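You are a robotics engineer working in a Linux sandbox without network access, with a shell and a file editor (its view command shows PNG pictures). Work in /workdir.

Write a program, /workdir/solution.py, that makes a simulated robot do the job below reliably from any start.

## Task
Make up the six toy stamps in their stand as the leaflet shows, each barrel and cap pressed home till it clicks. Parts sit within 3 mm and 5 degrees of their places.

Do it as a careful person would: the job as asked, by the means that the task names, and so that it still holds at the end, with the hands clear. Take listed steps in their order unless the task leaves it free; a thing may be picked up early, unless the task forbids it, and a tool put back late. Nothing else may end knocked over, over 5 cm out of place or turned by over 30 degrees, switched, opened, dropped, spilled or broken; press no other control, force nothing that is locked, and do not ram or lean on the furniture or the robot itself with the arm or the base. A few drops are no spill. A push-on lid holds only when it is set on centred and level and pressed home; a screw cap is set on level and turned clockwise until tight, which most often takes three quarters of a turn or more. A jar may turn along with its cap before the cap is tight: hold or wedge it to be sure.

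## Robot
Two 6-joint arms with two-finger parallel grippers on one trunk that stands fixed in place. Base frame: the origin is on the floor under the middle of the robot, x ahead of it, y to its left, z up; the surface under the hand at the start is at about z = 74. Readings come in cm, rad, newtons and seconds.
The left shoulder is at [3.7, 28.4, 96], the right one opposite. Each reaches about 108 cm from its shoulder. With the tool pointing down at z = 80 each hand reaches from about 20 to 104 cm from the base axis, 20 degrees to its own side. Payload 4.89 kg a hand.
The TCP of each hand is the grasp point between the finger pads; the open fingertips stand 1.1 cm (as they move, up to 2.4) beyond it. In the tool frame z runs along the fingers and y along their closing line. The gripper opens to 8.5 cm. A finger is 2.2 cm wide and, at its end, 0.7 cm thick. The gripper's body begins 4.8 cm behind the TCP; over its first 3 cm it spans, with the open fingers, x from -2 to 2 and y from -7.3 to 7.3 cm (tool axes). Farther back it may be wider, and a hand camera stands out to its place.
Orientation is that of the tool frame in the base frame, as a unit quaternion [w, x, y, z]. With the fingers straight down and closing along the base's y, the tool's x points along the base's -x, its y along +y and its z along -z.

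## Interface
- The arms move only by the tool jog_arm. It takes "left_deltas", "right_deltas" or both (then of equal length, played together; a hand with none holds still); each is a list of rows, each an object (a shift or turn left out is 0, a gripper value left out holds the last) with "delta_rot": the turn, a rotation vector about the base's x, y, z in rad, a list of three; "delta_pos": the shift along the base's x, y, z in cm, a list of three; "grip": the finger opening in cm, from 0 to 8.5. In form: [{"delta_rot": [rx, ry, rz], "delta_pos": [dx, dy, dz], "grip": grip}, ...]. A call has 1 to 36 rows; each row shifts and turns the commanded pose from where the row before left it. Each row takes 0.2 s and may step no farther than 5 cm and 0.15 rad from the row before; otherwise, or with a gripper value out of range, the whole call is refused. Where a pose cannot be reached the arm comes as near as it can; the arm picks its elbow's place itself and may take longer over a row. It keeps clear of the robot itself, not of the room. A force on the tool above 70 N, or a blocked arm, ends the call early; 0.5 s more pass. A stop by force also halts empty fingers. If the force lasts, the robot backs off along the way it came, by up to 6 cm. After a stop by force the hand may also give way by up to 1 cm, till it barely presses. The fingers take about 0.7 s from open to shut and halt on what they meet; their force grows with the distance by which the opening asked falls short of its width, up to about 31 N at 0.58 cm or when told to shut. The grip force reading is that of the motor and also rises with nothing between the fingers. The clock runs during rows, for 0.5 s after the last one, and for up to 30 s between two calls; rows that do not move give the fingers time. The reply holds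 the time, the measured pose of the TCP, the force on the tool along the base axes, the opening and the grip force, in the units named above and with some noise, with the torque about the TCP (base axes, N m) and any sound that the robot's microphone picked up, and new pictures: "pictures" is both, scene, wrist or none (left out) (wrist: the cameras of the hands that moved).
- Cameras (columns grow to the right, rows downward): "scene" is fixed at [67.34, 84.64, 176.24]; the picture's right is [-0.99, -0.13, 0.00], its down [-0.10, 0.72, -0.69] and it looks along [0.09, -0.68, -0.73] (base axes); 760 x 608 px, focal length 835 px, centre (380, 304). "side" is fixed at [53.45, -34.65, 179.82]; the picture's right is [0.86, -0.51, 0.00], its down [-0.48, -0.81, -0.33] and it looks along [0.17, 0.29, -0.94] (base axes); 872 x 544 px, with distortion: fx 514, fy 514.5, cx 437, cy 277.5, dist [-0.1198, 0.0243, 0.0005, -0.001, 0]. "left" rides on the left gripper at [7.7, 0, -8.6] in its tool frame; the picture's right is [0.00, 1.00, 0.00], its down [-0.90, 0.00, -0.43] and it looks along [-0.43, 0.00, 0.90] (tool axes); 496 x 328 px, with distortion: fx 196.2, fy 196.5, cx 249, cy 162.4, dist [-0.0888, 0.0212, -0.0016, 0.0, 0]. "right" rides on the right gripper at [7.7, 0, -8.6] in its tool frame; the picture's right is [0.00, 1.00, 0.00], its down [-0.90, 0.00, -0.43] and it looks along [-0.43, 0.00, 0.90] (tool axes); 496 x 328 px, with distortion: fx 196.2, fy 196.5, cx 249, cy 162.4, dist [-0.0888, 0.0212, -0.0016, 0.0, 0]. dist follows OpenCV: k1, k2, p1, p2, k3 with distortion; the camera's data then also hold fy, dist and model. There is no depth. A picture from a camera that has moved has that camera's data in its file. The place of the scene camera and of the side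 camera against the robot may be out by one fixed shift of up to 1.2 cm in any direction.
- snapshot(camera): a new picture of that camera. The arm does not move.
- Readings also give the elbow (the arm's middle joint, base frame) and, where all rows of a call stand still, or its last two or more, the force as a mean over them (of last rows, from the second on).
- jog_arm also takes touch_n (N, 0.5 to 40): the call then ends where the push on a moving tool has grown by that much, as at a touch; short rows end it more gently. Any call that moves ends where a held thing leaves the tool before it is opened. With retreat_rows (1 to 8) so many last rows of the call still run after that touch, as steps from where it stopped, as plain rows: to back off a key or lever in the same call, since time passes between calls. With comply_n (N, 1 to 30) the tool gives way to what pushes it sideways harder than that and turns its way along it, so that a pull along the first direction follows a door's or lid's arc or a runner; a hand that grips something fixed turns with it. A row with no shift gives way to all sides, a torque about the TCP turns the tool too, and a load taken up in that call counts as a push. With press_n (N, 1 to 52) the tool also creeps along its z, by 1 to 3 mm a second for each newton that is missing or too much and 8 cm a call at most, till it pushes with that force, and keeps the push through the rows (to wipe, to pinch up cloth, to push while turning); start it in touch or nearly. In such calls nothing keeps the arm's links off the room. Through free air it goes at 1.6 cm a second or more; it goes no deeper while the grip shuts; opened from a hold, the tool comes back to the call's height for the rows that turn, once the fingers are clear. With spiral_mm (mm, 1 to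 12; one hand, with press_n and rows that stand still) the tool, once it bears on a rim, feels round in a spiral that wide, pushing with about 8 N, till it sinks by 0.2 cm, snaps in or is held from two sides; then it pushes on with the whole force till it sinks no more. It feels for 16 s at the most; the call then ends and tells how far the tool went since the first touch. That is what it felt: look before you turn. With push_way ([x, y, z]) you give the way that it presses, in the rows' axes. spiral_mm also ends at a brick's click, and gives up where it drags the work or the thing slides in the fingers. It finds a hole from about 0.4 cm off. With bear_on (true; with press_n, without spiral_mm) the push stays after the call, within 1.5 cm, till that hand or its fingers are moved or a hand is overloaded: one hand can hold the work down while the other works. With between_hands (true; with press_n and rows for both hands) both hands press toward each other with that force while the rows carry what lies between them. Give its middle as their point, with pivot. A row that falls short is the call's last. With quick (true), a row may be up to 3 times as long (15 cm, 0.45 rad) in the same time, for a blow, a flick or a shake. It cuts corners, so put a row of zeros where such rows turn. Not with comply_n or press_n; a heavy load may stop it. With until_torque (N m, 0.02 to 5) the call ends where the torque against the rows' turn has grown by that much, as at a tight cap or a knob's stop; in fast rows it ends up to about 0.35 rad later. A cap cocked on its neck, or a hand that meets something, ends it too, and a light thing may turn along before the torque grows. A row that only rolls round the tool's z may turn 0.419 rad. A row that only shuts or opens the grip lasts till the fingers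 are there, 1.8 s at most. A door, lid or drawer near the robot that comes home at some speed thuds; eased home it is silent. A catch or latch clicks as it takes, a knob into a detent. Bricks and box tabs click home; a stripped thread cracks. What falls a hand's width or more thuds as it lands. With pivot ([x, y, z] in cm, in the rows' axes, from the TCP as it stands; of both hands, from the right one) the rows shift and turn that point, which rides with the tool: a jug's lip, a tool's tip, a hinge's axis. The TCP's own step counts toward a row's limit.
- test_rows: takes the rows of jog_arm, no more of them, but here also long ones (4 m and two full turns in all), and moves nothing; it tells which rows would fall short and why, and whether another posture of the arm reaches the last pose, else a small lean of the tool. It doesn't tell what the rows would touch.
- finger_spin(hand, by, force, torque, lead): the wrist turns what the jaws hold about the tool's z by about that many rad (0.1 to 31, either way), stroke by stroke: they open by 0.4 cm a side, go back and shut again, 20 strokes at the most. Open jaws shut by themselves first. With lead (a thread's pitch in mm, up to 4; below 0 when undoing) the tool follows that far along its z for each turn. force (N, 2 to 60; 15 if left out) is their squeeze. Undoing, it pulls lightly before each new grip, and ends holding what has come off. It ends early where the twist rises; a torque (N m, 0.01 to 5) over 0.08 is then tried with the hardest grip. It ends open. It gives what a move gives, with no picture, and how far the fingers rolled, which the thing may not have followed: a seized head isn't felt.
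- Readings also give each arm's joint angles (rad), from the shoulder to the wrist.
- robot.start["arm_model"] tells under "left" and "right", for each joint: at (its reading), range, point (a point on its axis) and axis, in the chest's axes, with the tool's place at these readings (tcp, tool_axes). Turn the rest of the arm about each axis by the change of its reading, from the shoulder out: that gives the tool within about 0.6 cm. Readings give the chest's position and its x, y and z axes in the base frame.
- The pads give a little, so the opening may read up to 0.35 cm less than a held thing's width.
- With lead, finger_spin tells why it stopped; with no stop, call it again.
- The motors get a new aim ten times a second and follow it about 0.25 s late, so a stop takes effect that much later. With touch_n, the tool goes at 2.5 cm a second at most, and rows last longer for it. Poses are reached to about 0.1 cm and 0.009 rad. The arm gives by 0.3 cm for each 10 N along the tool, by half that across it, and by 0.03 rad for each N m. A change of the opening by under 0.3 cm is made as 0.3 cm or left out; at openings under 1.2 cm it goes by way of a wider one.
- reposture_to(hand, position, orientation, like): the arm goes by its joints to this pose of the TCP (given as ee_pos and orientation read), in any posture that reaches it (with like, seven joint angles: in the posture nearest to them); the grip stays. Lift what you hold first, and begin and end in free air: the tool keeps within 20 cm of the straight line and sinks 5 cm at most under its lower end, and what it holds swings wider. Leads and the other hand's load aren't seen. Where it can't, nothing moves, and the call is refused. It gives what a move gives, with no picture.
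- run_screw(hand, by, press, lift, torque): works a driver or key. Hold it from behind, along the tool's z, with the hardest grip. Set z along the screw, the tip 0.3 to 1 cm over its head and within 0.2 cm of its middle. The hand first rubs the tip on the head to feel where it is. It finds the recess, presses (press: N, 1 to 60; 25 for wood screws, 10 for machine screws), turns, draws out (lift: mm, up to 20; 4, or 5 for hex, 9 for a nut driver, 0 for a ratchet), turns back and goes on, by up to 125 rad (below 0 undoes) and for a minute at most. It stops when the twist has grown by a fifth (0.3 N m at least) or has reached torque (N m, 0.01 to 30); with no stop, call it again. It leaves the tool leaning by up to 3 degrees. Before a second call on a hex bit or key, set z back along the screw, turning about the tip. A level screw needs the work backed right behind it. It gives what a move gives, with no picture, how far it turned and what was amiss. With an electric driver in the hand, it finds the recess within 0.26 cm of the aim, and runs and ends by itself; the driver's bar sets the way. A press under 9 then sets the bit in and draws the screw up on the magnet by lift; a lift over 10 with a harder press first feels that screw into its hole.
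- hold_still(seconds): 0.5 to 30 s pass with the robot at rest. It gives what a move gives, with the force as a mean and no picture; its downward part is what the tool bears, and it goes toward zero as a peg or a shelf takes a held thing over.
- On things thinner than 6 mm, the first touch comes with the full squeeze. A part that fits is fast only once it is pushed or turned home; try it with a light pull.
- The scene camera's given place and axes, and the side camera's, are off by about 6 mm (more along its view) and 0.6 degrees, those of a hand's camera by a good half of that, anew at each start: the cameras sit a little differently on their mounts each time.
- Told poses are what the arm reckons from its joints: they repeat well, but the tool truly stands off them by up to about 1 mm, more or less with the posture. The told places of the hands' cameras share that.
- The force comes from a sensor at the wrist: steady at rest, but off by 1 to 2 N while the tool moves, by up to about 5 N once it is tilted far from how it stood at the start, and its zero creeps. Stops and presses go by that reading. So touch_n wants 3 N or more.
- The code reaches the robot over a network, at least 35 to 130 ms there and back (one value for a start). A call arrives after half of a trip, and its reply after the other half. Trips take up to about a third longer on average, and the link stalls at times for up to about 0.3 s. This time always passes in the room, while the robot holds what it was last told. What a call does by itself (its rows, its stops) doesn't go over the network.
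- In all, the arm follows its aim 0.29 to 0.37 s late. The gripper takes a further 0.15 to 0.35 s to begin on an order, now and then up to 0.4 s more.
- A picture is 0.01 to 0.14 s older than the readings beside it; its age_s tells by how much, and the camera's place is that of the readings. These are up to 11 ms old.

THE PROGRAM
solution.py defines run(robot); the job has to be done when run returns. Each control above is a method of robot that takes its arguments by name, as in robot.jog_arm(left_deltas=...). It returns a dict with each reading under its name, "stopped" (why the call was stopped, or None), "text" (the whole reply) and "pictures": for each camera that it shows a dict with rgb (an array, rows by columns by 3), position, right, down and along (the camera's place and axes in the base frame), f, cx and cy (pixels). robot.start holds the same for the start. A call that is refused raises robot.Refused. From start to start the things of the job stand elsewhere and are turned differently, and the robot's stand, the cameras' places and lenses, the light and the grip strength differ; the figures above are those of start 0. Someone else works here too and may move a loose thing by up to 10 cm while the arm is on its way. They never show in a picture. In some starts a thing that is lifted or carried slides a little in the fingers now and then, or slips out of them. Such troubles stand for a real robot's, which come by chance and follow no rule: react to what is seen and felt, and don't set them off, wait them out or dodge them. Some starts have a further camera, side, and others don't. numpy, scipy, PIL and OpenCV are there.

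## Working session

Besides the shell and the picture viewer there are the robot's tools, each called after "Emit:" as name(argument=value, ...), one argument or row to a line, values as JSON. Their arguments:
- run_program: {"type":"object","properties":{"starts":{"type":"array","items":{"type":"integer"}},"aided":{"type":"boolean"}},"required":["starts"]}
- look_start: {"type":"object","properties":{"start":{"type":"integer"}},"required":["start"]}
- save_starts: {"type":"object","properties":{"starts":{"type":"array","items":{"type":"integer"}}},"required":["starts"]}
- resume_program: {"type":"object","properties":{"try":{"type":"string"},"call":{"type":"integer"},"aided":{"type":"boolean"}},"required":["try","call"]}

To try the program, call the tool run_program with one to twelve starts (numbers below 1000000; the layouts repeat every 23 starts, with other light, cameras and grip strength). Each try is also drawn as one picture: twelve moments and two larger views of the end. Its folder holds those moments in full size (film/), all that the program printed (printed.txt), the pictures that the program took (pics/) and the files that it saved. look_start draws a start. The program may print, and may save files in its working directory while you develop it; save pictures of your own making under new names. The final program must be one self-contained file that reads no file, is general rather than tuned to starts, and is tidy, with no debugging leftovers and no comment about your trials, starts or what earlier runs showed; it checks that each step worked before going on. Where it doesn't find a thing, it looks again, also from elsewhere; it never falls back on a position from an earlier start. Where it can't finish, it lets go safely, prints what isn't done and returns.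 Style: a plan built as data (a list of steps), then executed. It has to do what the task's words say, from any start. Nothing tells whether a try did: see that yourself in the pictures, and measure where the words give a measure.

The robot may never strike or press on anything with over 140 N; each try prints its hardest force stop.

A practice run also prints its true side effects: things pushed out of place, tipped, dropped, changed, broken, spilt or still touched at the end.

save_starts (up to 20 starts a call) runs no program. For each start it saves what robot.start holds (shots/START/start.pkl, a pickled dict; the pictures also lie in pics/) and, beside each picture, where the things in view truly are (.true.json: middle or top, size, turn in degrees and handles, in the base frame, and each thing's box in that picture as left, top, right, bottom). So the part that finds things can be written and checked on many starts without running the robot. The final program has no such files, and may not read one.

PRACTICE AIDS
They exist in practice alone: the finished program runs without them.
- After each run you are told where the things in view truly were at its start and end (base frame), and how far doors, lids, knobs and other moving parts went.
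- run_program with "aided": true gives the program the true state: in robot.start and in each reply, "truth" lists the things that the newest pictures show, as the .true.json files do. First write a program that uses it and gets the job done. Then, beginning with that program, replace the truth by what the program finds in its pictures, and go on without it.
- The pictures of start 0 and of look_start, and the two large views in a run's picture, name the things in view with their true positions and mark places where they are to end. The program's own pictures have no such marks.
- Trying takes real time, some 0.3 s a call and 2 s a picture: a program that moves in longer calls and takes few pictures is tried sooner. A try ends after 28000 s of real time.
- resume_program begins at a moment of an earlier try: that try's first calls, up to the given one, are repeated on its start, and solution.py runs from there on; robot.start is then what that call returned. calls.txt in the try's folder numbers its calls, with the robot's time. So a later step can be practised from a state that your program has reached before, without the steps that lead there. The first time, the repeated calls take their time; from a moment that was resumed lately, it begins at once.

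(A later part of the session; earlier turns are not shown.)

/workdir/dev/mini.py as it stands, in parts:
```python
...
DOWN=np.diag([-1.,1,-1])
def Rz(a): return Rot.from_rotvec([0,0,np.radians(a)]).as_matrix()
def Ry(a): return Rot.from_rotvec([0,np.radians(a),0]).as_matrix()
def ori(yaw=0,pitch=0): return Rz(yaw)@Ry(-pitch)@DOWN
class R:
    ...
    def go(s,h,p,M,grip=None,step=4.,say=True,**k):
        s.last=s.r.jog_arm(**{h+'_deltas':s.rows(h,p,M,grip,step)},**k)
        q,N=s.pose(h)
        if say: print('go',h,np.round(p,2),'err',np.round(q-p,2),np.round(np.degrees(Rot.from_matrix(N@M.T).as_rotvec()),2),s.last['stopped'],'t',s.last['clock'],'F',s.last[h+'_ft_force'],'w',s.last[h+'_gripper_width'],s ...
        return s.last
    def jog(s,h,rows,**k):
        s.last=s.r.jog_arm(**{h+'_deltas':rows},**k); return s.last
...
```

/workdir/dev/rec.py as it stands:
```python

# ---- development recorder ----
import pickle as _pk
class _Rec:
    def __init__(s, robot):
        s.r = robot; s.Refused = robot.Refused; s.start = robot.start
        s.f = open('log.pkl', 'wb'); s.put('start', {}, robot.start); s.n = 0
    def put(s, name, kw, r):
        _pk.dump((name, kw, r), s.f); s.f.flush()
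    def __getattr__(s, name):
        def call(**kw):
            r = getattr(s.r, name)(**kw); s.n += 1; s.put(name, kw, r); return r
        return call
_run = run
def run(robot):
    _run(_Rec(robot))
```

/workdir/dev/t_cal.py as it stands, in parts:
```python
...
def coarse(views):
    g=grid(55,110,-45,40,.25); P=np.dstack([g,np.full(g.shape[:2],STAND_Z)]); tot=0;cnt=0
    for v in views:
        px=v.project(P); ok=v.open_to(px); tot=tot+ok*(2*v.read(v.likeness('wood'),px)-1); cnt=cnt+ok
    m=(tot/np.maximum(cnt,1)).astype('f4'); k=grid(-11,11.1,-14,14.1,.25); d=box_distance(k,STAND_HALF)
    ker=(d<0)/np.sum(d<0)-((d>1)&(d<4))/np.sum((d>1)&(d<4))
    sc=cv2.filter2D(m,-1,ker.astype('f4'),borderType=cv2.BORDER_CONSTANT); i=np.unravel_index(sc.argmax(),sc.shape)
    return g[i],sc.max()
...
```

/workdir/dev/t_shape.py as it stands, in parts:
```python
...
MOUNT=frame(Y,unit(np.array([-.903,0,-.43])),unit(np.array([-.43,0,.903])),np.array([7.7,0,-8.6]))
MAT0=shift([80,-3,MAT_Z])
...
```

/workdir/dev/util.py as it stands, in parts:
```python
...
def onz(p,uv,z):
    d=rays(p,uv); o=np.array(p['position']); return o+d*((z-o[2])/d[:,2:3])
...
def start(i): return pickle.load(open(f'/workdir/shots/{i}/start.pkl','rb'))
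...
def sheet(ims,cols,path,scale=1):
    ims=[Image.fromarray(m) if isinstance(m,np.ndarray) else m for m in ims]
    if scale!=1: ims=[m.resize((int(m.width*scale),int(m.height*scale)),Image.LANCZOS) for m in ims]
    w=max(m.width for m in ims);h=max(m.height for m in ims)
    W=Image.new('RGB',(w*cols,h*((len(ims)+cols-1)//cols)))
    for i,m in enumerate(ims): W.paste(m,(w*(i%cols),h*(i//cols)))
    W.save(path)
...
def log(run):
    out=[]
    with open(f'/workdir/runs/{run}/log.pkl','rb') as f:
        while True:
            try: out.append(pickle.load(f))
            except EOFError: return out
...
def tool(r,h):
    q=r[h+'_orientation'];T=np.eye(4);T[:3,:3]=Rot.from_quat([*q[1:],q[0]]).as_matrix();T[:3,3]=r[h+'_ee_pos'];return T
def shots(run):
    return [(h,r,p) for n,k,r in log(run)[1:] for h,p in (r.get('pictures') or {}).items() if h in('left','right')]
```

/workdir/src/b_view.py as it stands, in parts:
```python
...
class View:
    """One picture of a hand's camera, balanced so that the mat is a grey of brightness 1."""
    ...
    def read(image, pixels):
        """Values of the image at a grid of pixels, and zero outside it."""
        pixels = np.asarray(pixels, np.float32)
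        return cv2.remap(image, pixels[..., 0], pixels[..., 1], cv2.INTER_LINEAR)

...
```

```bash
cd /workdir; python - <<'E'
import sys; sys.path.insert(0,'dev')
from util import *
exec(open('dev/t_shape.py').read().split("if __name__=='__main__':\n  obs")[0])
S=start(0)
for h in ('left','right'):
    v=View(S['pictures'][h],tool(S,h),MOUNT,MAT0,np.full(3,100,'f4')); print(coarse([v]))
print(onz(S['pictures']['side'],[[491,252]],77.3))
E
cat > dev/exp1.py <<'E'
def run(robot):
    r=R(robot); h='right'; S=np.array([84.7,-4.85]); H=S+[3.06,-6.15]
    def say(x): print('   ',x['text'][:600].replace('\n',' | '))
    r.go('left',[52,42,100],ori())
    # cup
    r.go(h,[86.5,-20.2,85],ori(90),grip=5.0,pictures='wrist')
    r.go(h,[86.5,-20.2,77.7],ori(90),grip=5.0,step=2,pictures='wrist')
    say(r.jog(h,[{'grip':2.5}],pictures='wrist'))
    r.go(h,[86.5,-20.2,84],ori(90),step=2,pictures='wrist')
    r.go(h,[*H,83],ori(90),pictures='wrist')
    r.go(h,[*H,80.9],ori(90),step=1,pictures='wrist')
    say(r.jog(h,[{'delta_pos':[0,0,-.1]}]*14,touch_n=4,pictures='wrist'))
    say(r.jog(h,[{'grip':4.4}],pictures='wrist'))
    r.go(h,[*H,88],ori(90),grip=5,pictures='wrist')
    # barrel
    B=np.array([77.7,-24.9,76.2]); M=Rz(-87)@Ry(-45)@DOWN@Rz(180); print(M)
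    r.go(h,[80,-24,90],ori(93),grip=5.5)
    M=ori(93,-45); print(M); z=M[:,2]; G=B+[0,.3,0]-z*1.3
    r.go(h,G-z*6+[0,0,2],M,grip=5.5,pictures='wrist')
    r.go(h,G,M,grip=5.5,step=2,pictures='wrist')
    say(r.jog(h,[{'grip':2.3}],pictures='wrist'))
    r.go(h,G+[0,0,12],M,pictures='wrist')
    r.go(h,[80,-20,90],ori(45,0))
    N=ori(0,49); z=N[:,2]
    r.go(h,np.array([*H,79.65+.3+3])-z*1.3,N,pictures='both')
E
cat dev/mini.py dev/exp1.py dev/rec.py > solution.py
```

```text
(array([61., -1.]), np.float32(0.97212625))
(array([65.  ,  1.75]), np.float32(0.6556509))
[[84.79595968 -4.58869278 77.3       ]]
```

Emit:
run_program(
  starts=[0],
)

```text
start 0: the program ran to its end; ended at 33 s after 17 calls; force stops 0; side effects: toy barrel yellow is still touched; picture: runs/006_start0/film.png
truly, at the start (base frame, cm): red dust cup middle [80.5, 17.5, 75.5], turned -146.0 degrees; orange dust cup middle [95.2, 26.4, 75.5], turned 127.0 degrees; yellow dust cup middle [86.5, -20.2, 75.5], turned 95.0 degrees; green dust cup middle [86.9, 18.7, 75.5], turned -96.0 degrees; blue dust cup middle [77.2, 26.2, 75.5], turned -40.0 degrees; purple dust cup middle [93.5, 15.5, 75.5], turned -123.0 degrees; red stamp barrel middle [82.5, -33.9, 76.2], turned 109.0 degrees; red picture cap middle [83.4, 11.5, 75.3], turned 122.0 degrees; orange stamp barrel middle [96.5, -21.9, 76.2], turned 24.0 degrees; orange picture cap middle [72.9, -3.7, 75.3], turned -116.0 degrees; yellow stamp barrel middle [77.7, -24.9, 76.2], turned -87.0 degrees; yellow picture cap middle [73.5, 3.5, 75.3], turned 110.0 degrees; green stamp barrel middle [70.5, -25.5, 76.2], turned -141.0 degrees; green picture cap middle [98.6, -4.8, 75.3], turned -180.0 degrees; blue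 stamp barrel middle [76.9, 9.0, 76.2], turned -147.0 degrees; blue picture cap middle [68.3, -12.1, 75.3], turned 44.0 degrees
truly, at the end (base frame, cm): red dust cup middle [80.5, 17.5, 75.5], turned -146.0 degrees; orange dust cup middle [95.2, 26.4, 75.5], turned 127.0 degrees; yellow dust cup middle [87.7, -11.1, 77.5], turned 96.0 degrees; green dust cup middle [86.9, 18.7, 75.5], turned -96.0 degrees; blue dust cup middle [77.2, 26.2, 75.5], turned -40.0 degrees; purple dust cup middle [93.5, 15.5, 75.5], turned -123.0 degrees; red stamp barrel middle [82.8, -33.8, 76.2], turned 39.0 degrees; red picture cap middle [83.4, 11.5, 75.3], turned 122.0 degrees; orange stamp barrel middle [96.7, -22.2, 76.2], turned -46.0 degrees; orange picture cap middle [72.9, -3.7, 75.3], turned -116.0 degrees; yellow stamp barrel middle [87.8, -10.9, 82.4], turned -170.0 degrees; yellow picture cap middle [73.5, 3.5, 75.3], turned 110.0 degrees; green stamp barrel middle [70.6, -25.7, 76.2], turned -84.0 degrees; green picture cap middle [98.6, -4.8, 75.3], turned -180.0 degrees; blue stamp barrel middle [77.0, 8.8, 76.2], turned -89.0 degrees; blue picture cap middle [68.3, -12.1, 75.3], turned 44.0 degrees
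left_torque: [-0.08, -0.01, 0.0] | left_gripper_width: 8.52 | left_grip_force: 0.1 | left_joint angles: [-0.295, -0.059, 0.0, 2.002, 1.943, 1.571, -0.295] | left_elbow: [3.82, 40.6, 138.42] | right_ee_pos: [87.76, -11.03, 79.71] | right_orientation: [-0.002, 0.708, -0.706, 0.001] | right_ft_force: [-0.8, -0.2, 0.0] | right_mean force: [-0.72, -0.27, 0.12] | right_torque: [0.04, -0.11, 0.03] | right_gripper_width: 4.45 | right_grip_force: 0.0 | right_joint angles: [0.2
go right [ 87.76 -11.    88.  ] err [ 0.    0.01 -0.06] [-0.32  0.32 -0.08] None t 19.5 F [-0.3, -0.5, 0.0] w 5.04 [0.209, 1.082, 0.0, 0.585, 1.662, 1.574, -1.36]
[[ 3.70071096e-02 -9.98629535e-01  3.70071096e-02]
 [-7.06137716e-01 -5.23359562e-02 -7.06137716e-01]
 [ 7.07106781e-01  8.65956056e-17 -7.07106781e-01]]
go right [ 80 -24  90] err [-0.03 -0.01  0.06] [ 0.41 -0.07 -0.  ] None t 21.2 F [-0.2, 0.1, 0.1] w 5.53 [0.059, 0.724, 0.0, 1.203, 1.927, 1.564, -1.564]
[[ 0.03700711 -0.99862953  0.03700711]
 [-0.70613772 -0.05233596 -0.70613772]
 [ 0.70710678  0.         -0.70710678]]
go right [ 77.43 -19.45  83.36] err [ 0.01  0.02 -0.04] [-0.07 -0.21 -0.11] None t 23.1 F [0.1, -0.9, 0.8] w 5.53 [0.346, 0.963, 0.0, 1.058, 1.738, 2.316, -1.162]
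go right [ 77.65 -23.68  77.12] err [0.03 0.03 0.  ] [-0.18 -0.04  0.09] None t 24.7 F [1.1, -0.5, 1.0] w 5.53 [0.295, 1.007, 0.0, 1.164, 1.937, 2.33, -1.237]
    clock: 26.9 | left_ee_pos: [51.97, 41.99, 99.98] | left_orientation: [0.0, 0.0, 1.0, 0.0] | left_ft_force: [0.6, 0.3, 0.4] | left_mean force: [0.37, 0.36, 0.66] | left_torque: [-0.05, 0.07, 0.01] | left_gripper_width: 8.52 | left_grip_force: 0.1 | left_joint angles: [-0.295, -0.059, 0.0, 2.002, 1.943, 1.571, -0.295] | left_elbow: [3.82, 40.6, 138.42] | right_ee_pos: [77.7, -23.65, 77.15] | right_orientation: [0.267, 0.672, -0.633, 0.277] | right_ft_force: [1.0, -0.6, 1.4] | right_mean force: [1.01, -0.63, 1.38] | right_torque: [0.08, 0.08, -0.08] | right_gripper_width: 3.24 | right_grip_force: 30.0 | right_joint angles: [0.295
go right [ 77.65 -23.68  89.12] err [-0.06  0.    0.  ] [-0.07 -0.21 -0.11] None t 28.3 F [0.3, -0.8, 0.5] w 3.24 [0.295, 0.857, 0.0, 1.114, 1.733, 2.33, -1.23]
go right [ 80 -20  90] err [-0.02  0.04 -0.01] [ 0.26 -0.02  0.03] None t 30.8 F [-0.4, -0.4, -0.6] w 3.24 [0.113, 0.75, 0.0, 1.155, 1.906, 1.566, -0.674]
go right [ 86.78 -11.    83.8 ] err [ 0.11 -0.01  0.02] [ 0.05  0.33 -0.1 ] None t 33.3 F [1.7, -1.2, 0.0] w 3.24 [0.267, 0.955, 0.0, 1.419, 3.204, 1.772, 0.18]
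```

```bash
cd /workdir; cut -c1-900 runs/006_start0/printed.txt | head -14; python - <<'E'
import sys; sys.path.insert(0,'dev')
from util import *
S=shots('006_start0'); sheet([p['rgb'] for h,r,p in S],4,'v/a.png')
print([r['text'] for n,k,r in log('006_start0')][8])
E
```

```text
go left [ 52  42 100] err [-0.03 -0.02 -0.04] [-0.23 -0.11  0.  ] None t 2.1 F [0.3, 0.5, 1.2] w 8.52 [-0.297, -0.059, 0.0, 2.004, 1.943, 1.567, -0.297]
go right [ 86.5 -20.2  85. ] err [-0.02  0.07 -0.05] [0.   0.   0.16] None t 5.3 F [0.2, -0.4, -0.1] w 5.04 [0.103, 0.958, 0.0, 0.904, 1.862, 1.571, -1.47]
go right [ 86.5 -20.2  77.7] err [ 0.05 -0.02 -0.02] [-0.   -0.16  0.08] None t 6.8 F [0.2, -0.1, -0.6] w 5.04 [0.103, 1.033, 0.0, 0.956, 1.99, 1.571, -1.47]
    clock: 8.8 | left_ee_pos: [51.98, 41.98, 99.98] | left_orientation: [0.0, 0.0, 1.0, 0.0] | left_ft_force: [0.3, 0.1, 0.7] | left_mean force: [0.15, 0.14, 0.78] | left_torque: [-0.01, 0.03, 0.0] | left_gripper_width: 8.52 | left_grip_force: 0.1 | left_joint angles: [-0.295, -0.059, 0.0, 2.002, 1.943, 1.571, -0.295] | left_elbow: [3.82, 40.6, 138.42] | right_ee_pos: [86.55, -20.21, 77.67] | right_orientation: [0.001, -0.706, 0.708, -0.001] | right_ft_force: [0.6, 0.1, -0.2] | right_mean force: [0.42, 0.11, -0.23] | right_torque: [-0.01, 0.08, 0.01] | right_gripper_width: 3.31 | right_grip_force: 30.4 | right_joint angles: [0.103
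go right [ 86.5 -20.2  84. ] err [ 0.    0.03 -0.01] [ 0.    0.32 -0.16] None t 10.4 F [0.2, -0.1, 0.1] w 3.31 [0.103, 0.969, 0.0, 0.908, 1.873, 1.571, -1.464]
go right [ 87.76 -11.    83.  ] err [-0.01 -0.02  0.04] [ 0.08 -0.24  0.16] None t 11.7 F [0.4, -0.3, 0.0] w 3.31 [0.208, 1.101, 0.0, 0.675, 1.78, 1.569, -1.367]
go right [ 87.76 -11.    80.9 ] err [-0.02 -0.02  0.  ] [ 0.16 -0.16  0.16] None t 13.1 F [-0.5, -0.3, -0.3] w 3.31 [0.208, 1.119, 0.0, 0.696, 1.82, 1.569, -1.367]
    clock: 16.8 | left_ee_pos: [51.97, 41.98, 99.98] | left_orientation: [0.0, 0.0, 1.0, 0.0] | left_ft_force: [0.3, 0.6, 0.9] | left_torque: [-0.09, 0.02, -0.01] | left_gripper_width: 8.52 | left_grip_force: 0.0 | left_joint angles: [-0.295, -0.059, 0.0, 2.002, 1.943, 1.571, -0.295] | left_elbow: [3.82, 40.6, 138.42] | right_ee_pos: [87.76, -11.03, 79.71] | right_orientation: [-0.002, 0.708, -0.706, 0.001] | right_ft_force: [-0.6, -0.3, 0.9] | right_torque: [0.05, -0.09, 0.03] | right_gripper_width: 3.31 | right_grip_force: 30.3 | right_joint angles: [0.208, 1.131, 0.0, 0.703, 1.838, 1.569, -1.367] | right_elbow: [43.5, -33.4, 
    clock: 18.2 | left_ee_pos: [51.98, 41.98, 99.98] | left_orientation: [0.0, 0.0, 1.0, 0.0] | left_ft_force: [0.1, 0.5, 1.2] | left_mean force: [0.17, 0.6, 0.94] | left_torque: [-0.08, -0.01, 0.0] | left_gripper_width: 8.52 | left_grip_force: 0.1 | left_joint angles: [-0.295, -0.059, 0.0, 2.002, 1.943, 1.571, -0.295] | left_elbow: [3.82, 40.6, 138.42] | right_ee_pos: [87.76, -11.03, 79.71] | right_orientation: [-0.002, 0.708, -0.706, 0.001] | right_ft_force: [-0.8, -0.2, 0.0] | right_mean force: [-0.72, -0.27, 0.12] | right_torque: [0.04, -0.11, 0.03] | right_gripper_width: 4.45 | right_grip_force: 0.0 | right_joint angles: [0.2
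go right [ 87.76 -11.    88.  ] err [ 0.    0.01 -0.06] [-0.32  0.32 -0.08] None t 19.5 F [-0.3, -0.5, 0.0] w 5.04 [0.209, 1.082, 0.0, 0.585, 1.662, 1.574, -1.36]
[[ 3.70071096e-02 -9.98629535e-01  3.70071096e-02]
 [-7.06137716e-01 -5.23359562e-02 -7.06137716e-01]
 [ 7.07106781e-01  8.65956056e-17 -7.07106781e-01]]
go right [ 80 -24  90] err [-0.03 -0.01  0.06] [ 0.41 -0.07 -0.  ] None t 21.2 F [-0.2, 0.1, 0.1] w 5.53 [0.059, 0.724, 0.0, 1.203, 1.927, 1.564, -1.564]
clock: 16.8
left_ee_pos: [51.97, 41.98, 99.98]
left_orientation: [0.0, 0.0, 1.0, 0.0]
left_ft_force: [0.3, 0.6, 0.9]
left_torque: [-0.09, 0.02, -0.01]
left_gripper_width: 8.52
left_grip_force: 0.0
left_joint angles: [-0.295, -0.059, 0.0, 2.002, 1.943, 1.571, -0.295]
left_elbow: [3.82, 40.6, 138.42]
right_ee_pos: [87.76, -11.03, 79.71]
right_orientation: [-0.002, 0.708, -0.706, 0.001]
right_ft_force: [-0.6, -0.3, 0.9]
right_torque: [0.05, -0.09, 0.03]
right_gripper_width: 3.31
right_grip_force: 30.3
right_joint angles: [0.208, 1.131, 0.0, 0.703, 1.838, 1.569, -1.367]
right_elbow: [43.5, -33.4, 114.1]
right joints allow a turn about the tool's z of: [4.363, -1.571]
chest position: [-0.0, 0.0, 96.01]
chest axes: [[1.0, 0.0, 0.0], [0.0, 1.0, 0.0], [0.0, 0.0, 1.0]]
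stopped in row 14 (right hand): the force on the tool changed by as much as was asked; the commanded pose now lies on the row's line, as far along as the tool got
```

View /workdir/v/a.png

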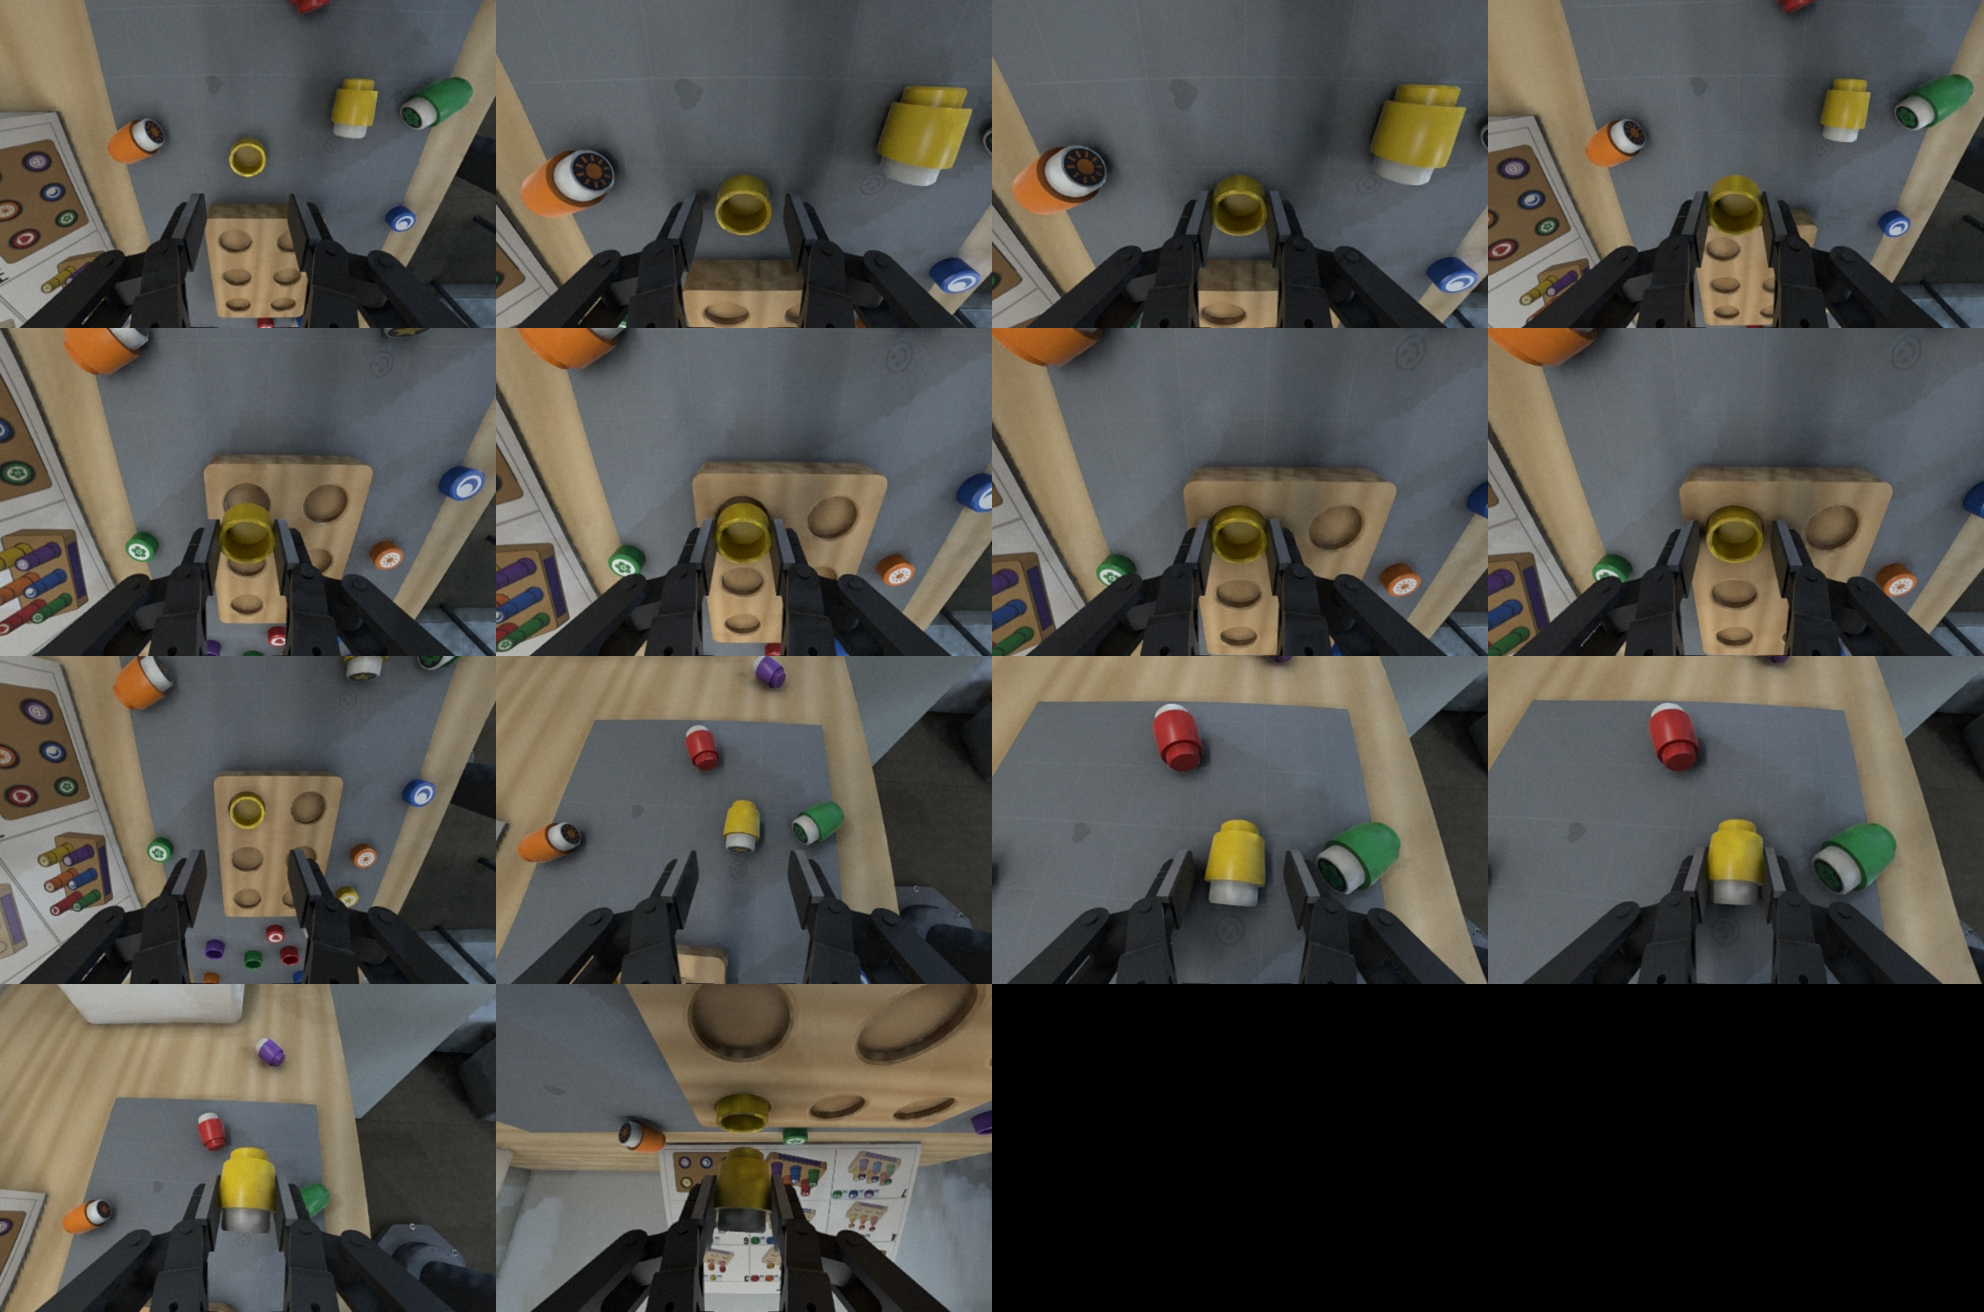

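View /workdir/runs/006_start0/film.png

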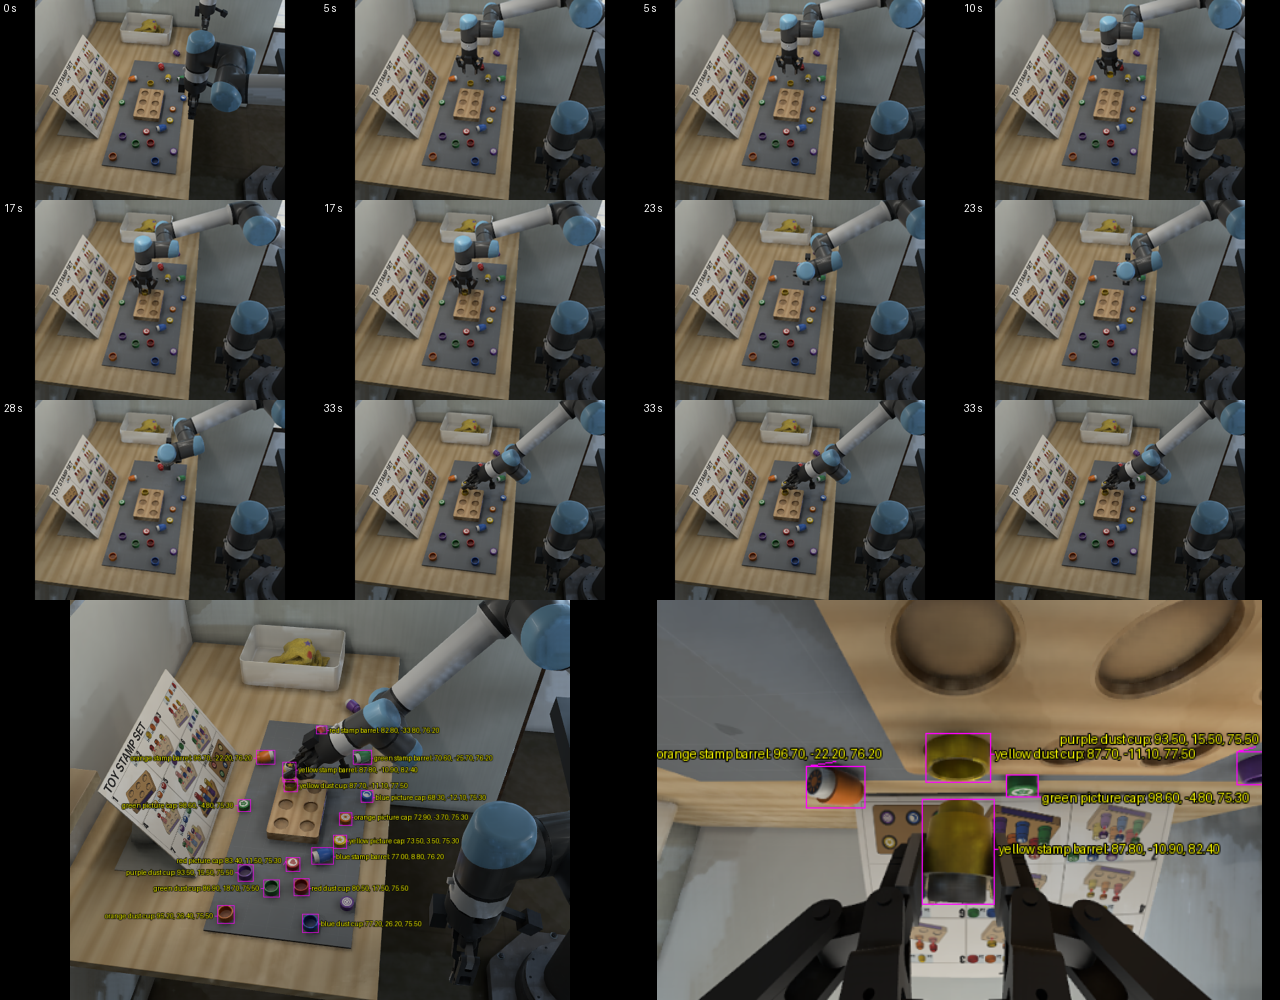

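```bash
cd /workdir; cat > dev/exp1.py <<'E'
def run(robot):
    r=R(robot); h='right'; S=np.array([84.7,-4.85]); H=np.array([87.72,-11.07])
    def say(x): print('   ',x[h+'_ee_pos'],x[h+'_ft_force'],x.get(h+'_mean force'),x[h+'_gripper_width'],x['clock'],x['text'].split('chest axes')[1].split('\n',1)[1:])
    B=np.array([77.7,-24.9,76.2])
    r.go(h,[80,-24,90],ori(0),grip=5.5)
    r.go(h,[80,-24,90],ori(-87),grip=5.5)
    M=ori(-87,-45); z=M[:,2]; G=B+[0,-.3,0]-z*1.3
    r.go(h,G-z*6+[0,0,2],M,grip=5.5,pictures='wrist')
    r.go(h,G,M,grip=5.5,step=2,pictures='wrist')
    say(r.jog(h,[{'grip':2.3}],pictures='wrist'))
    r.go(h,G+[0,0,12],M,pictures='wrist')
    r.go(h,[80,-20,90],ori(-45,0))
    N=ori(0,41); z=N[:,2]; P=np.array([*H,79.65+.3])-z*1.3
    r.go(h,P+[0,0,4],N,pictures='wrist')
    r.go(h,P+[0,0,2],N,pictures='wrist')
    say(r.jog(h,[{'delta_pos':[0,0,-.1]}]*30,touch_n=4,pictures='wrist'))
    for i in range(10):
        x=r.jog(h,[{'delta_pos':[0,0,-.1]},{},{}]); say(x)
        if abs(x[h+'_ft_force'][2])>35: break
    say(r.jog(h,[{}],pictures='both'))
E
cat dev/mini.py dev/exp1.py dev/rec.py > solution.py; cat runs/006_start0/calls.txt | cut -c1-150
```

```text
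1 2.1 s jog_arm
2 5.3 s jog_arm
3 6.8 s jog_arm
4 8.8 s jog_arm
5 10.4 s jog_arm
6 11.7 s jog_arm
7 13.1 s jog_arm
8 16.8 s jog_arm
9 18.2 s jog_arm
10 19.5 s jog_arm
11 21.2 s jog_arm
12 23.1 s jog_arm
13 24.7 s jog_arm
14 26.9 s jog_arm
15 28.3 s jog_arm
16 30.8 s jog_arm
17 33.3 s jog_arm
```

Emit:
resume_program(
  try="006_start0",
  call=10,
)

```text
start 0: the program ran to its end; ended at 56 s after 21 calls; force stops 0; side effects: toy barrel yellow is still touched; picture: runs/007_start0/film.png
truly, at the start (base frame, cm): red dust cup middle [80.5, 17.5, 75.5], turned -146.0 degrees; orange dust cup middle [95.2, 26.4, 75.5], turned 127.0 degrees; yellow dust cup middle [86.5, -20.2, 75.5], turned 95.0 degrees; green dust cup middle [86.9, 18.7, 75.5], turned -96.0 degrees; blue dust cup middle [77.2, 26.2, 75.5], turned -40.0 degrees; purple dust cup middle [93.5, 15.5, 75.5], turned -123.0 degrees; red stamp barrel middle [82.5, -33.9, 76.2], turned 109.0 degrees; red picture cap middle [83.4, 11.5, 75.3], turned 122.0 degrees; orange stamp barrel middle [96.5, -21.9, 76.2], turned 24.0 degrees; orange picture cap middle [72.9, -3.7, 75.3], turned -116.0 degrees; yellow stamp barrel middle [77.7, -24.9, 76.2], turned -87.0 degrees; yellow picture cap middle [73.5, 3.5, 75.3], turned 110.0 degrees; green stamp barrel middle [70.5, -25.5, 76.2], turned -141.0 degrees; green picture cap middle [98.6, -4.8, 75.3], turned -180.0 degrees; blue stamp barrel middle [76.9, 9.0, 76.2], turned -147.0 degrees; blue picture cap middle [68.3, -12.1, 75.3], turned 44.0 degrees
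truly, at the end (base frame, cm): red dust cup middle [80.5, 17.5, 75.5], turned -146.0 degrees; orange dust cup middle [95.2, 26.4, 75.5], turned 127.0 degrees; yellow dust cup middle [87.7, -11.1, 77.5], turned 96.0 degrees; green dust cup middle [86.9, 18.7, 75.5], turned -96.0 degrees; blue dust cup middle [77.2, 26.2, 75.5], turned -40.0 degrees; purple dust cup middle [93.5, 15.5, 75.5], turned -123.0 degrees; red stamp barrel middle [82.8, -33.8, 76.2], turned 39.0 degrees; red picture cap middle [83.4, 11.5, 75.3], turned 122.0 degrees; orange stamp barrel middle [96.7, -22.2, 76.2], turned -46.0 degrees; orange picture cap middle [72.9, -3.7, 75.3], turned -116.0 degrees; yellow stamp barrel middle [87.8, -11.1, 80.3], turned 168.0 degrees; yellow picture cap middle [73.5, 3.5, 75.3], turned 110.0 degrees; green stamp barrel middle [70.6, -25.7, 76.2], turned -84.0 degrees; green picture cap middle [98.6, -4.8, 75.3], turned -180.0 degrees; blue stamp barrel middle [77.0, 8.8, 76.2], turned -89.0 degrees; blue picture cap middle [68.3, -12.1, 75.3], turned 44.0 degrees
go right [ 80 -24  90] err [-0.08  0.06  0.02] [ 0.11 -0.34 -0.11] None t 22.7 F [-0.5, 0.4, 0.3] w 5.53 [0.061, 0.721, 0.0, 1.208, 1.936, 1.569, 0.063]
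go right [ 80 -24  90] err [ 0.01 -0.06  0.01] [ 0.   -0.16  0.24] None t 25.6 F [0.3, -0.5, 0.1] w 5.53 [0.061, 0.724, 0.0, 1.201, 1.927, 1.571, 1.576]
go right [ 77.97 -30.35  83.36] err [ 0.03 -0.04  0.04] [0.11 0.12 0.12] None t 27.5 F [-1.1, 1.1, -0.8] w 5.53 [-0.258, 0.792, 0.0, 1.388, 1.876, 0.833, 1.14]
go right [ 77.75 -26.12  77.12] err [ 0.06  0.03 -0.05] [0.25 0.27 0.18] None t 29.1 F [-0.6, 0.4, -0.9] w 5.53 [-0.202, 0.883, 0.0, 1.422, 2.053, 0.815, 1.213]
    [77.79, -26.09, 77.07] [-0.7, 0.4, -0.3] [-0.57, 0.42, -0.6] 3.24 30.6 []
go right [ 77.75 -26.12  89.12] err [-0.04 -0.   -0.03] [-0.07  0.02  0.34] None t 32.2 F [-0.1, 1.0, -0.8] w 3.24 [-0.202, 0.712, 0.0, 1.377, 1.838, 0.819, 1.21]
go right [ 80 -20  90] err [0.09 0.02 0.03] [ 0.11 -0.04 -0.13] None t 34.5 F [-0.5, 0.1, -0.8] w 3.24 [0.113, 0.752, 0.0, 1.152, 1.904, 1.567, 0.902]
go right [ 86.87 -11.07  84.93] err [-0.04  0.05 -0.02] [-0.32  0.04 -0.12] None t 36.9 F [1.5, -1.2, 0.0] w 3.24 [0.26, 0.902, 0.0, 1.379, 2.979, 1.745, 0.197]
go right [ 86.87 -11.07  82.93] err [ 0.03 -0.01 -0.06] [ 0.25  0.04 -0.03] None t 37.8 F [1.1, -1.2, -0.5] w 3.24 [0.257, 0.935, 0.0, 1.379, 3.012, 1.737, 0.199]
    [86.87, -11.06, 81.77] [0.9, -1.3, 1.6] None 3.24 41.5 ["stopped in row 16 (right hand): the force on the tool changed by as much as was asked; the commanded pose now lies on the row's line, as far along as the tool got"]
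    [86.86, -11.06, 81.76] [1.0, -1.3, 3.0] [1.13, -1.35, 2.82] 3.24 42.8 []
    [86.85, -11.09, 81.74] [1.5, -1.5, 4.5] [1.21, -0.7, 4.37] 3.24 44.2 []
    [86.85, -11.08, 81.74] [1.2, -1.4, 6.3] [1.03, -1.48, 6.12] 3.24 45.5 []
    [86.85, -11.07, 81.73] [0.9, -1.5, 7.8] [0.88, -1.56, 7.7] 3.24 46.9 []
    [86.85, -11.06, 81.72] [0.8, -1.6, 9.4] [0.78, -1.61, 9.26] 3.24 48.2 []
    [86.89, -11.09, 81.7] [1.1, -0.6, 10.9] [0.95, -0.49, 10.61] 3.24 49.5 []
    [86.91, -11.07, 81.68] [1.3, -1.7, 10.8] [1.15, -1.49, 10.93] 3.24 50.9 []
    [86.96, -11.05, 81.62] [2.2, -1.5, 12.1] [1.91, -1.63, 12.04] 3.24 52.2 []
    [86.96, -11.09, 81.58] [3.8, -0.3, 13.9] [3.45, -0.2, 13.9] 3.24 53.5 []
    [86.97, -11.1, 81.56] [4.0, -1.1, 14.6] [4.0, -1.16, 14.44] 3.24 54.9 []
    [86.97, -11.1, 81.56] [4.1, -1.2, 14.3] [4.05, -1.14, 14.45] 3.24 55.8 []
```

```bash
cd /workdir; python - <<'E'
import sys; sys.path.insert(0,'dev')
from util import *
S=shots('007_start0'); sheet([p['rgb'][60:280,130:370] for h,r,p in S],4,'v/a.png',2)
E
```

```text
(no output)
```

View /workdir/v/a.png

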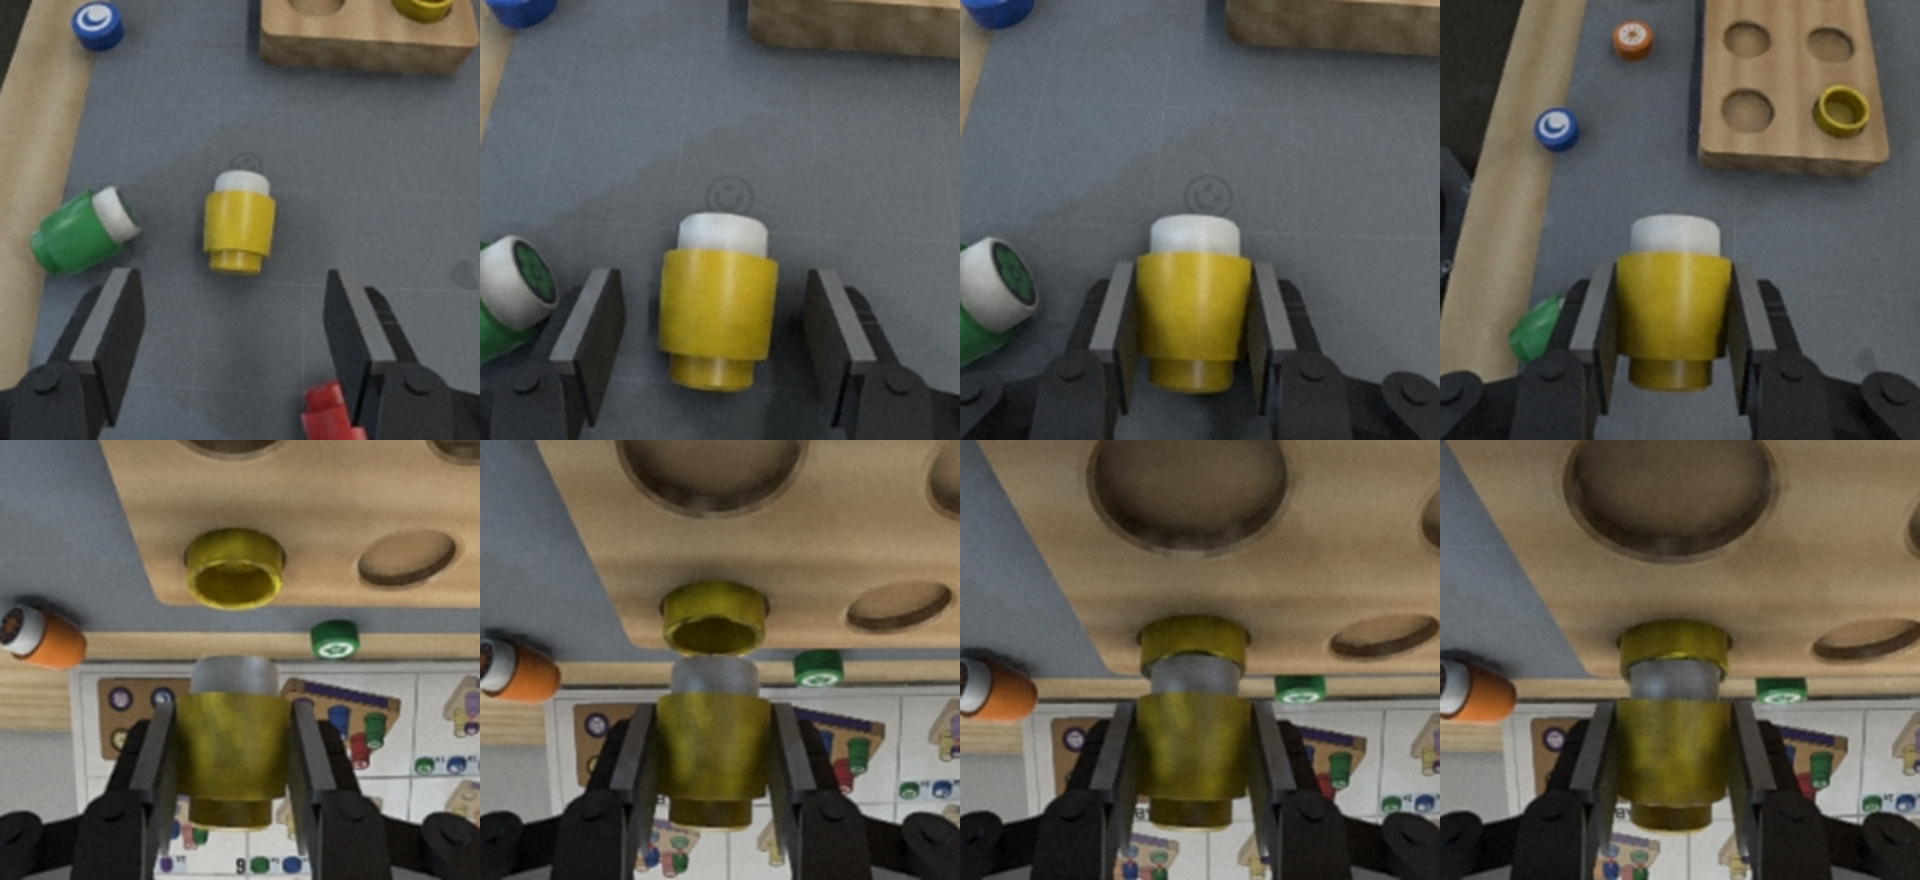

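```bash
cd /workdir; cat > dev/exp1.py <<'E'
def run(robot):
    r=R(robot); h='right'; S=np.array([84.7,-4.85]); H=np.array([87.72,-11.07])
    def say(x): print('   ',x[h+'_ee_pos'],x[h+'_ft_force'],x[h+'_torque'],x[h+'_gripper_width'],x['clock'],x['text'].split('chest axes')[1].split('\n',1)[1:])
    for i in range(22):
        x=r.jog(h,[{'delta_pos':[0,0,-.1]},{},{}],pictures='wrist' if i%3==0 else 'none'); say(x)
        if abs(x[h+'_ft_force'][2])>40: break
    say(r.jog(h,[{}],pictures='both'))
E
cat dev/mini.py dev/exp1.py dev/rec.py > solution.py; tail -3 runs/007_start0/calls.txt | cut -c1-150
```

```text
29 53.5 s jog_arm
30 54.9 s jog_arm
31 55.8 s jog_arm
```

Emit:
resume_program(
  try="007_start0",
  call=30,
)

```text
start 0: the program ran to its end; ended at 86 s after 23 calls; force stops 0; side effects: toy cup yellow is still touched; toy barrel yellow is still touched; picture: runs/008_start0/film.png
truly, at the start (base frame, cm): red dust cup middle [80.5, 17.5, 75.5], turned -146.0 degrees; orange dust cup middle [95.2, 26.4, 75.5], turned 127.0 degrees; yellow dust cup middle [86.5, -20.2, 75.5], turned 95.0 degrees; green dust cup middle [86.9, 18.7, 75.5], turned -96.0 degrees; blue dust cup middle [77.2, 26.2, 75.5], turned -40.0 degrees; purple dust cup middle [93.5, 15.5, 75.5], turned -123.0 degrees; red stamp barrel middle [82.5, -33.9, 76.2], turned 109.0 degrees; red picture cap middle [83.4, 11.5, 75.3], turned 122.0 degrees; orange stamp barrel middle [96.5, -21.9, 76.2], turned 24.0 degrees; orange picture cap middle [72.9, -3.7, 75.3], turned -116.0 degrees; yellow stamp barrel middle [77.7, -24.9, 76.2], turned -87.0 degrees; yellow picture cap middle [73.5, 3.5, 75.3], turned 110.0 degrees; green stamp barrel middle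 [70.5, -25.5, 76.2], turned -141.0 degrees; green picture cap middle [98.6, -4.8, 75.3], turned -180.0 degrees; blue stamp barrel middle [76.9, 9.0, 76.2], turned -147.0 degrees; blue picture cap middle [68.3, -12.1, 75.3], turned 44.0 degrees
truly, at the end (base frame, cm): red dust cup middle [80.5, 17.5, 75.5], turned -146.0 degrees; orange dust cup middle [95.2, 26.4, 75.5], turned 127.0 degrees; yellow dust cup middle [87.6, -11.0, 77.5], turned 101.0 degrees; green dust cup middle [86.9, 18.7, 75.5], turned -96.0 degrees; blue dust cup middle [77.2, 26.2, 75.5], turned -40.0 degrees; purple dust cup middle [93.5, 15.5, 75.5], turned -123.0 degrees; red stamp barrel middle [82.8, -33.8, 76.2], turned 39.0 degrees; red picture cap middle [83.4, 11.5, 75.3], turned 122.0 degrees; orange stamp barrel middle [96.6, -22.2, 76.2], turned -46.0 degrees; orange picture cap middle [72.9, -3.7, 75.3], turned -116.0 degrees; yellow stamp barrel middle [87.6, -11.0, 79.6], turned 171.0 degrees; yellow picture cap middle [73.5, 3.5, 75.3], turned 110.0 degrees; green stamp barrel middle [70.5, -25.7, 76.2], turned -84.0 degrees; green picture cap middle [98.6, -4.8, 75.3], turned -180.0 degrees; blue stamp barrel middle [76.9, 8.8, 76.2], turned -89.0 degrees; blue picture cap middle [68.3, -12.1, 75.3], turned 44.0 degrees
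    [86.99, -11.08, 81.53] [4.1, -1.6, 15.8] [0.16, 0.05, 0.17] 3.24 56.2 []
    [87.04, -11.08, 81.48] [5.0, -1.4, 17.0] [0.19, 0.05, 0.16] 3.24 57.5 []
    [87.04, -11.08, 81.47] [5.9, -1.3, 17.7] [0.2, -0.01, 0.17] 3.24 58.9 []
    [87.08, -11.09, 81.39] [6.9, -1.0, 18.6] [0.22, -0.02, 0.13] 3.24 60.2 []
    [87.15, -11.09, 81.3] [7.4, -1.2, 18.4] [0.25, -0.02, 0.15] 3.24 61.6 []
    [87.14, -11.1, 81.28] [8.7, -0.9, 19.1] [0.23, -0.07, 0.15] 3.24 62.9 []
    [87.14, -11.11, 81.26] [8.9, -0.8, 20.7] [0.23, -0.11, 0.16] 3.24 64.2 []
    [87.15, -11.12, 81.25] [8.8, -0.9, 22.2] [0.21, -0.12, 0.16] 3.24 65.6 []
    [87.14, -11.12, 81.26] [8.5, -1.0, 24.0] [0.22, -0.13, 0.17] 3.24 66.9 []
    [87.14, -11.12, 81.24] [8.2, -1.0, 25.8] [0.21, -0.15, 0.16] 3.24 68.2 []
    [87.14, -11.12, 81.23] [7.9, -1.0, 27.4] [0.17, -0.15, 0.14] 3.24 69.6 []
    [87.14, -11.12, 81.22] [7.4, -1.6, 28.8] [0.22, -0.19, 0.18] 3.24 70.9 []
    [87.15, -11.13, 81.19] [7.1, -1.2, 30.0] [0.18, -0.22, 0.13] 3.24 72.3 []
    [87.1, -11.11, 80.79] [7.3, -1.3, 24.1] [0.14, -0.23, 0.19] 3.24 74.3 []
    [87.09, -11.12, 80.78] [7.1, -1.4, 24.1] [0.16, -0.25, 0.19] 3.24 75.6 []
    [87.1, -11.11, 80.77] [4.4, -2.4, 26.1] [0.18, -0.19, 0.21] 3.24 77.0 []
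    [87.09, -11.11, 80.76] [3.9, -2.4, 27.7] [0.17, -0.19, 0.21] 3.24 78.3 []
    [87.09, -11.11, 80.75] [3.4, -2.5, 29.4] [0.17, -0.21, 0.19] 3.24 79.6 []
    [87.08, -11.1, 80.74] [3.3, -2.6, 30.8] [0.18, -0.21, 0.19] 3.24 81.0 []
    [87.02, -11.08, 80.09] [3.1, -2.0, 22.5] [0.19, -0.07, 0.17] 3.28 82.3 []
    [87.01, -11.08, 80.09] [4.7, -2.2, 23.2] [0.21, -0.05, 0.22] 3.28 83.7 []
    [87.02, -11.07, 80.08] [2.0, -2.5, 25.1] [0.14, -0.01, 0.19] 3.28 85.0 []
    [87.02, -11.06, 80.08] [1.7, -2.5, 24.9] [0.15, -0.05, 0.2] 3.28 85.9 []
```

```bash
cd /workdir; python - <<'E'
import sys; sys.path.insert(0,'dev')
from util import *
L=log('008_start0')
base=set(l.split(':')[0] for l in L[1][2]['text'].split('\n'))
for i,(n,k,r) in enumerate(L[1:]):
    ex=[l for l in r['text'].split('\n') if l.split(':')[0] not in base]
    if ex or set(r)-set(L[1][2]): print(i,r['clock'],ex,set(r)-set(L[1][2]))
print(L[1][2].keys())
S=shots('008_start0'); sheet([p['rgb'][80:280,150:350] for h,r,p in S],5,'v/a.png',2)
E
```

```text
dict_keys(['stopped', 'text', 'clock', 'left_ee_pos', 'left_orientation', 'left_ft_force', 'left_mean force', 'left_torque', 'left_gripper_width', 'left_grip_force', 'left_joint angles', 'left_elbow', 'right_ee_pos', 'right_orientation', 'right_ft_force', 'right_mean force', 'right_torque', 'right_gripper_width', 'right_grip_force', 'right_joint angles', 'right_elbow', "right joints allow a turn about the tool's z of", 'chest position', 'chest axes', 'pictures'])
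```

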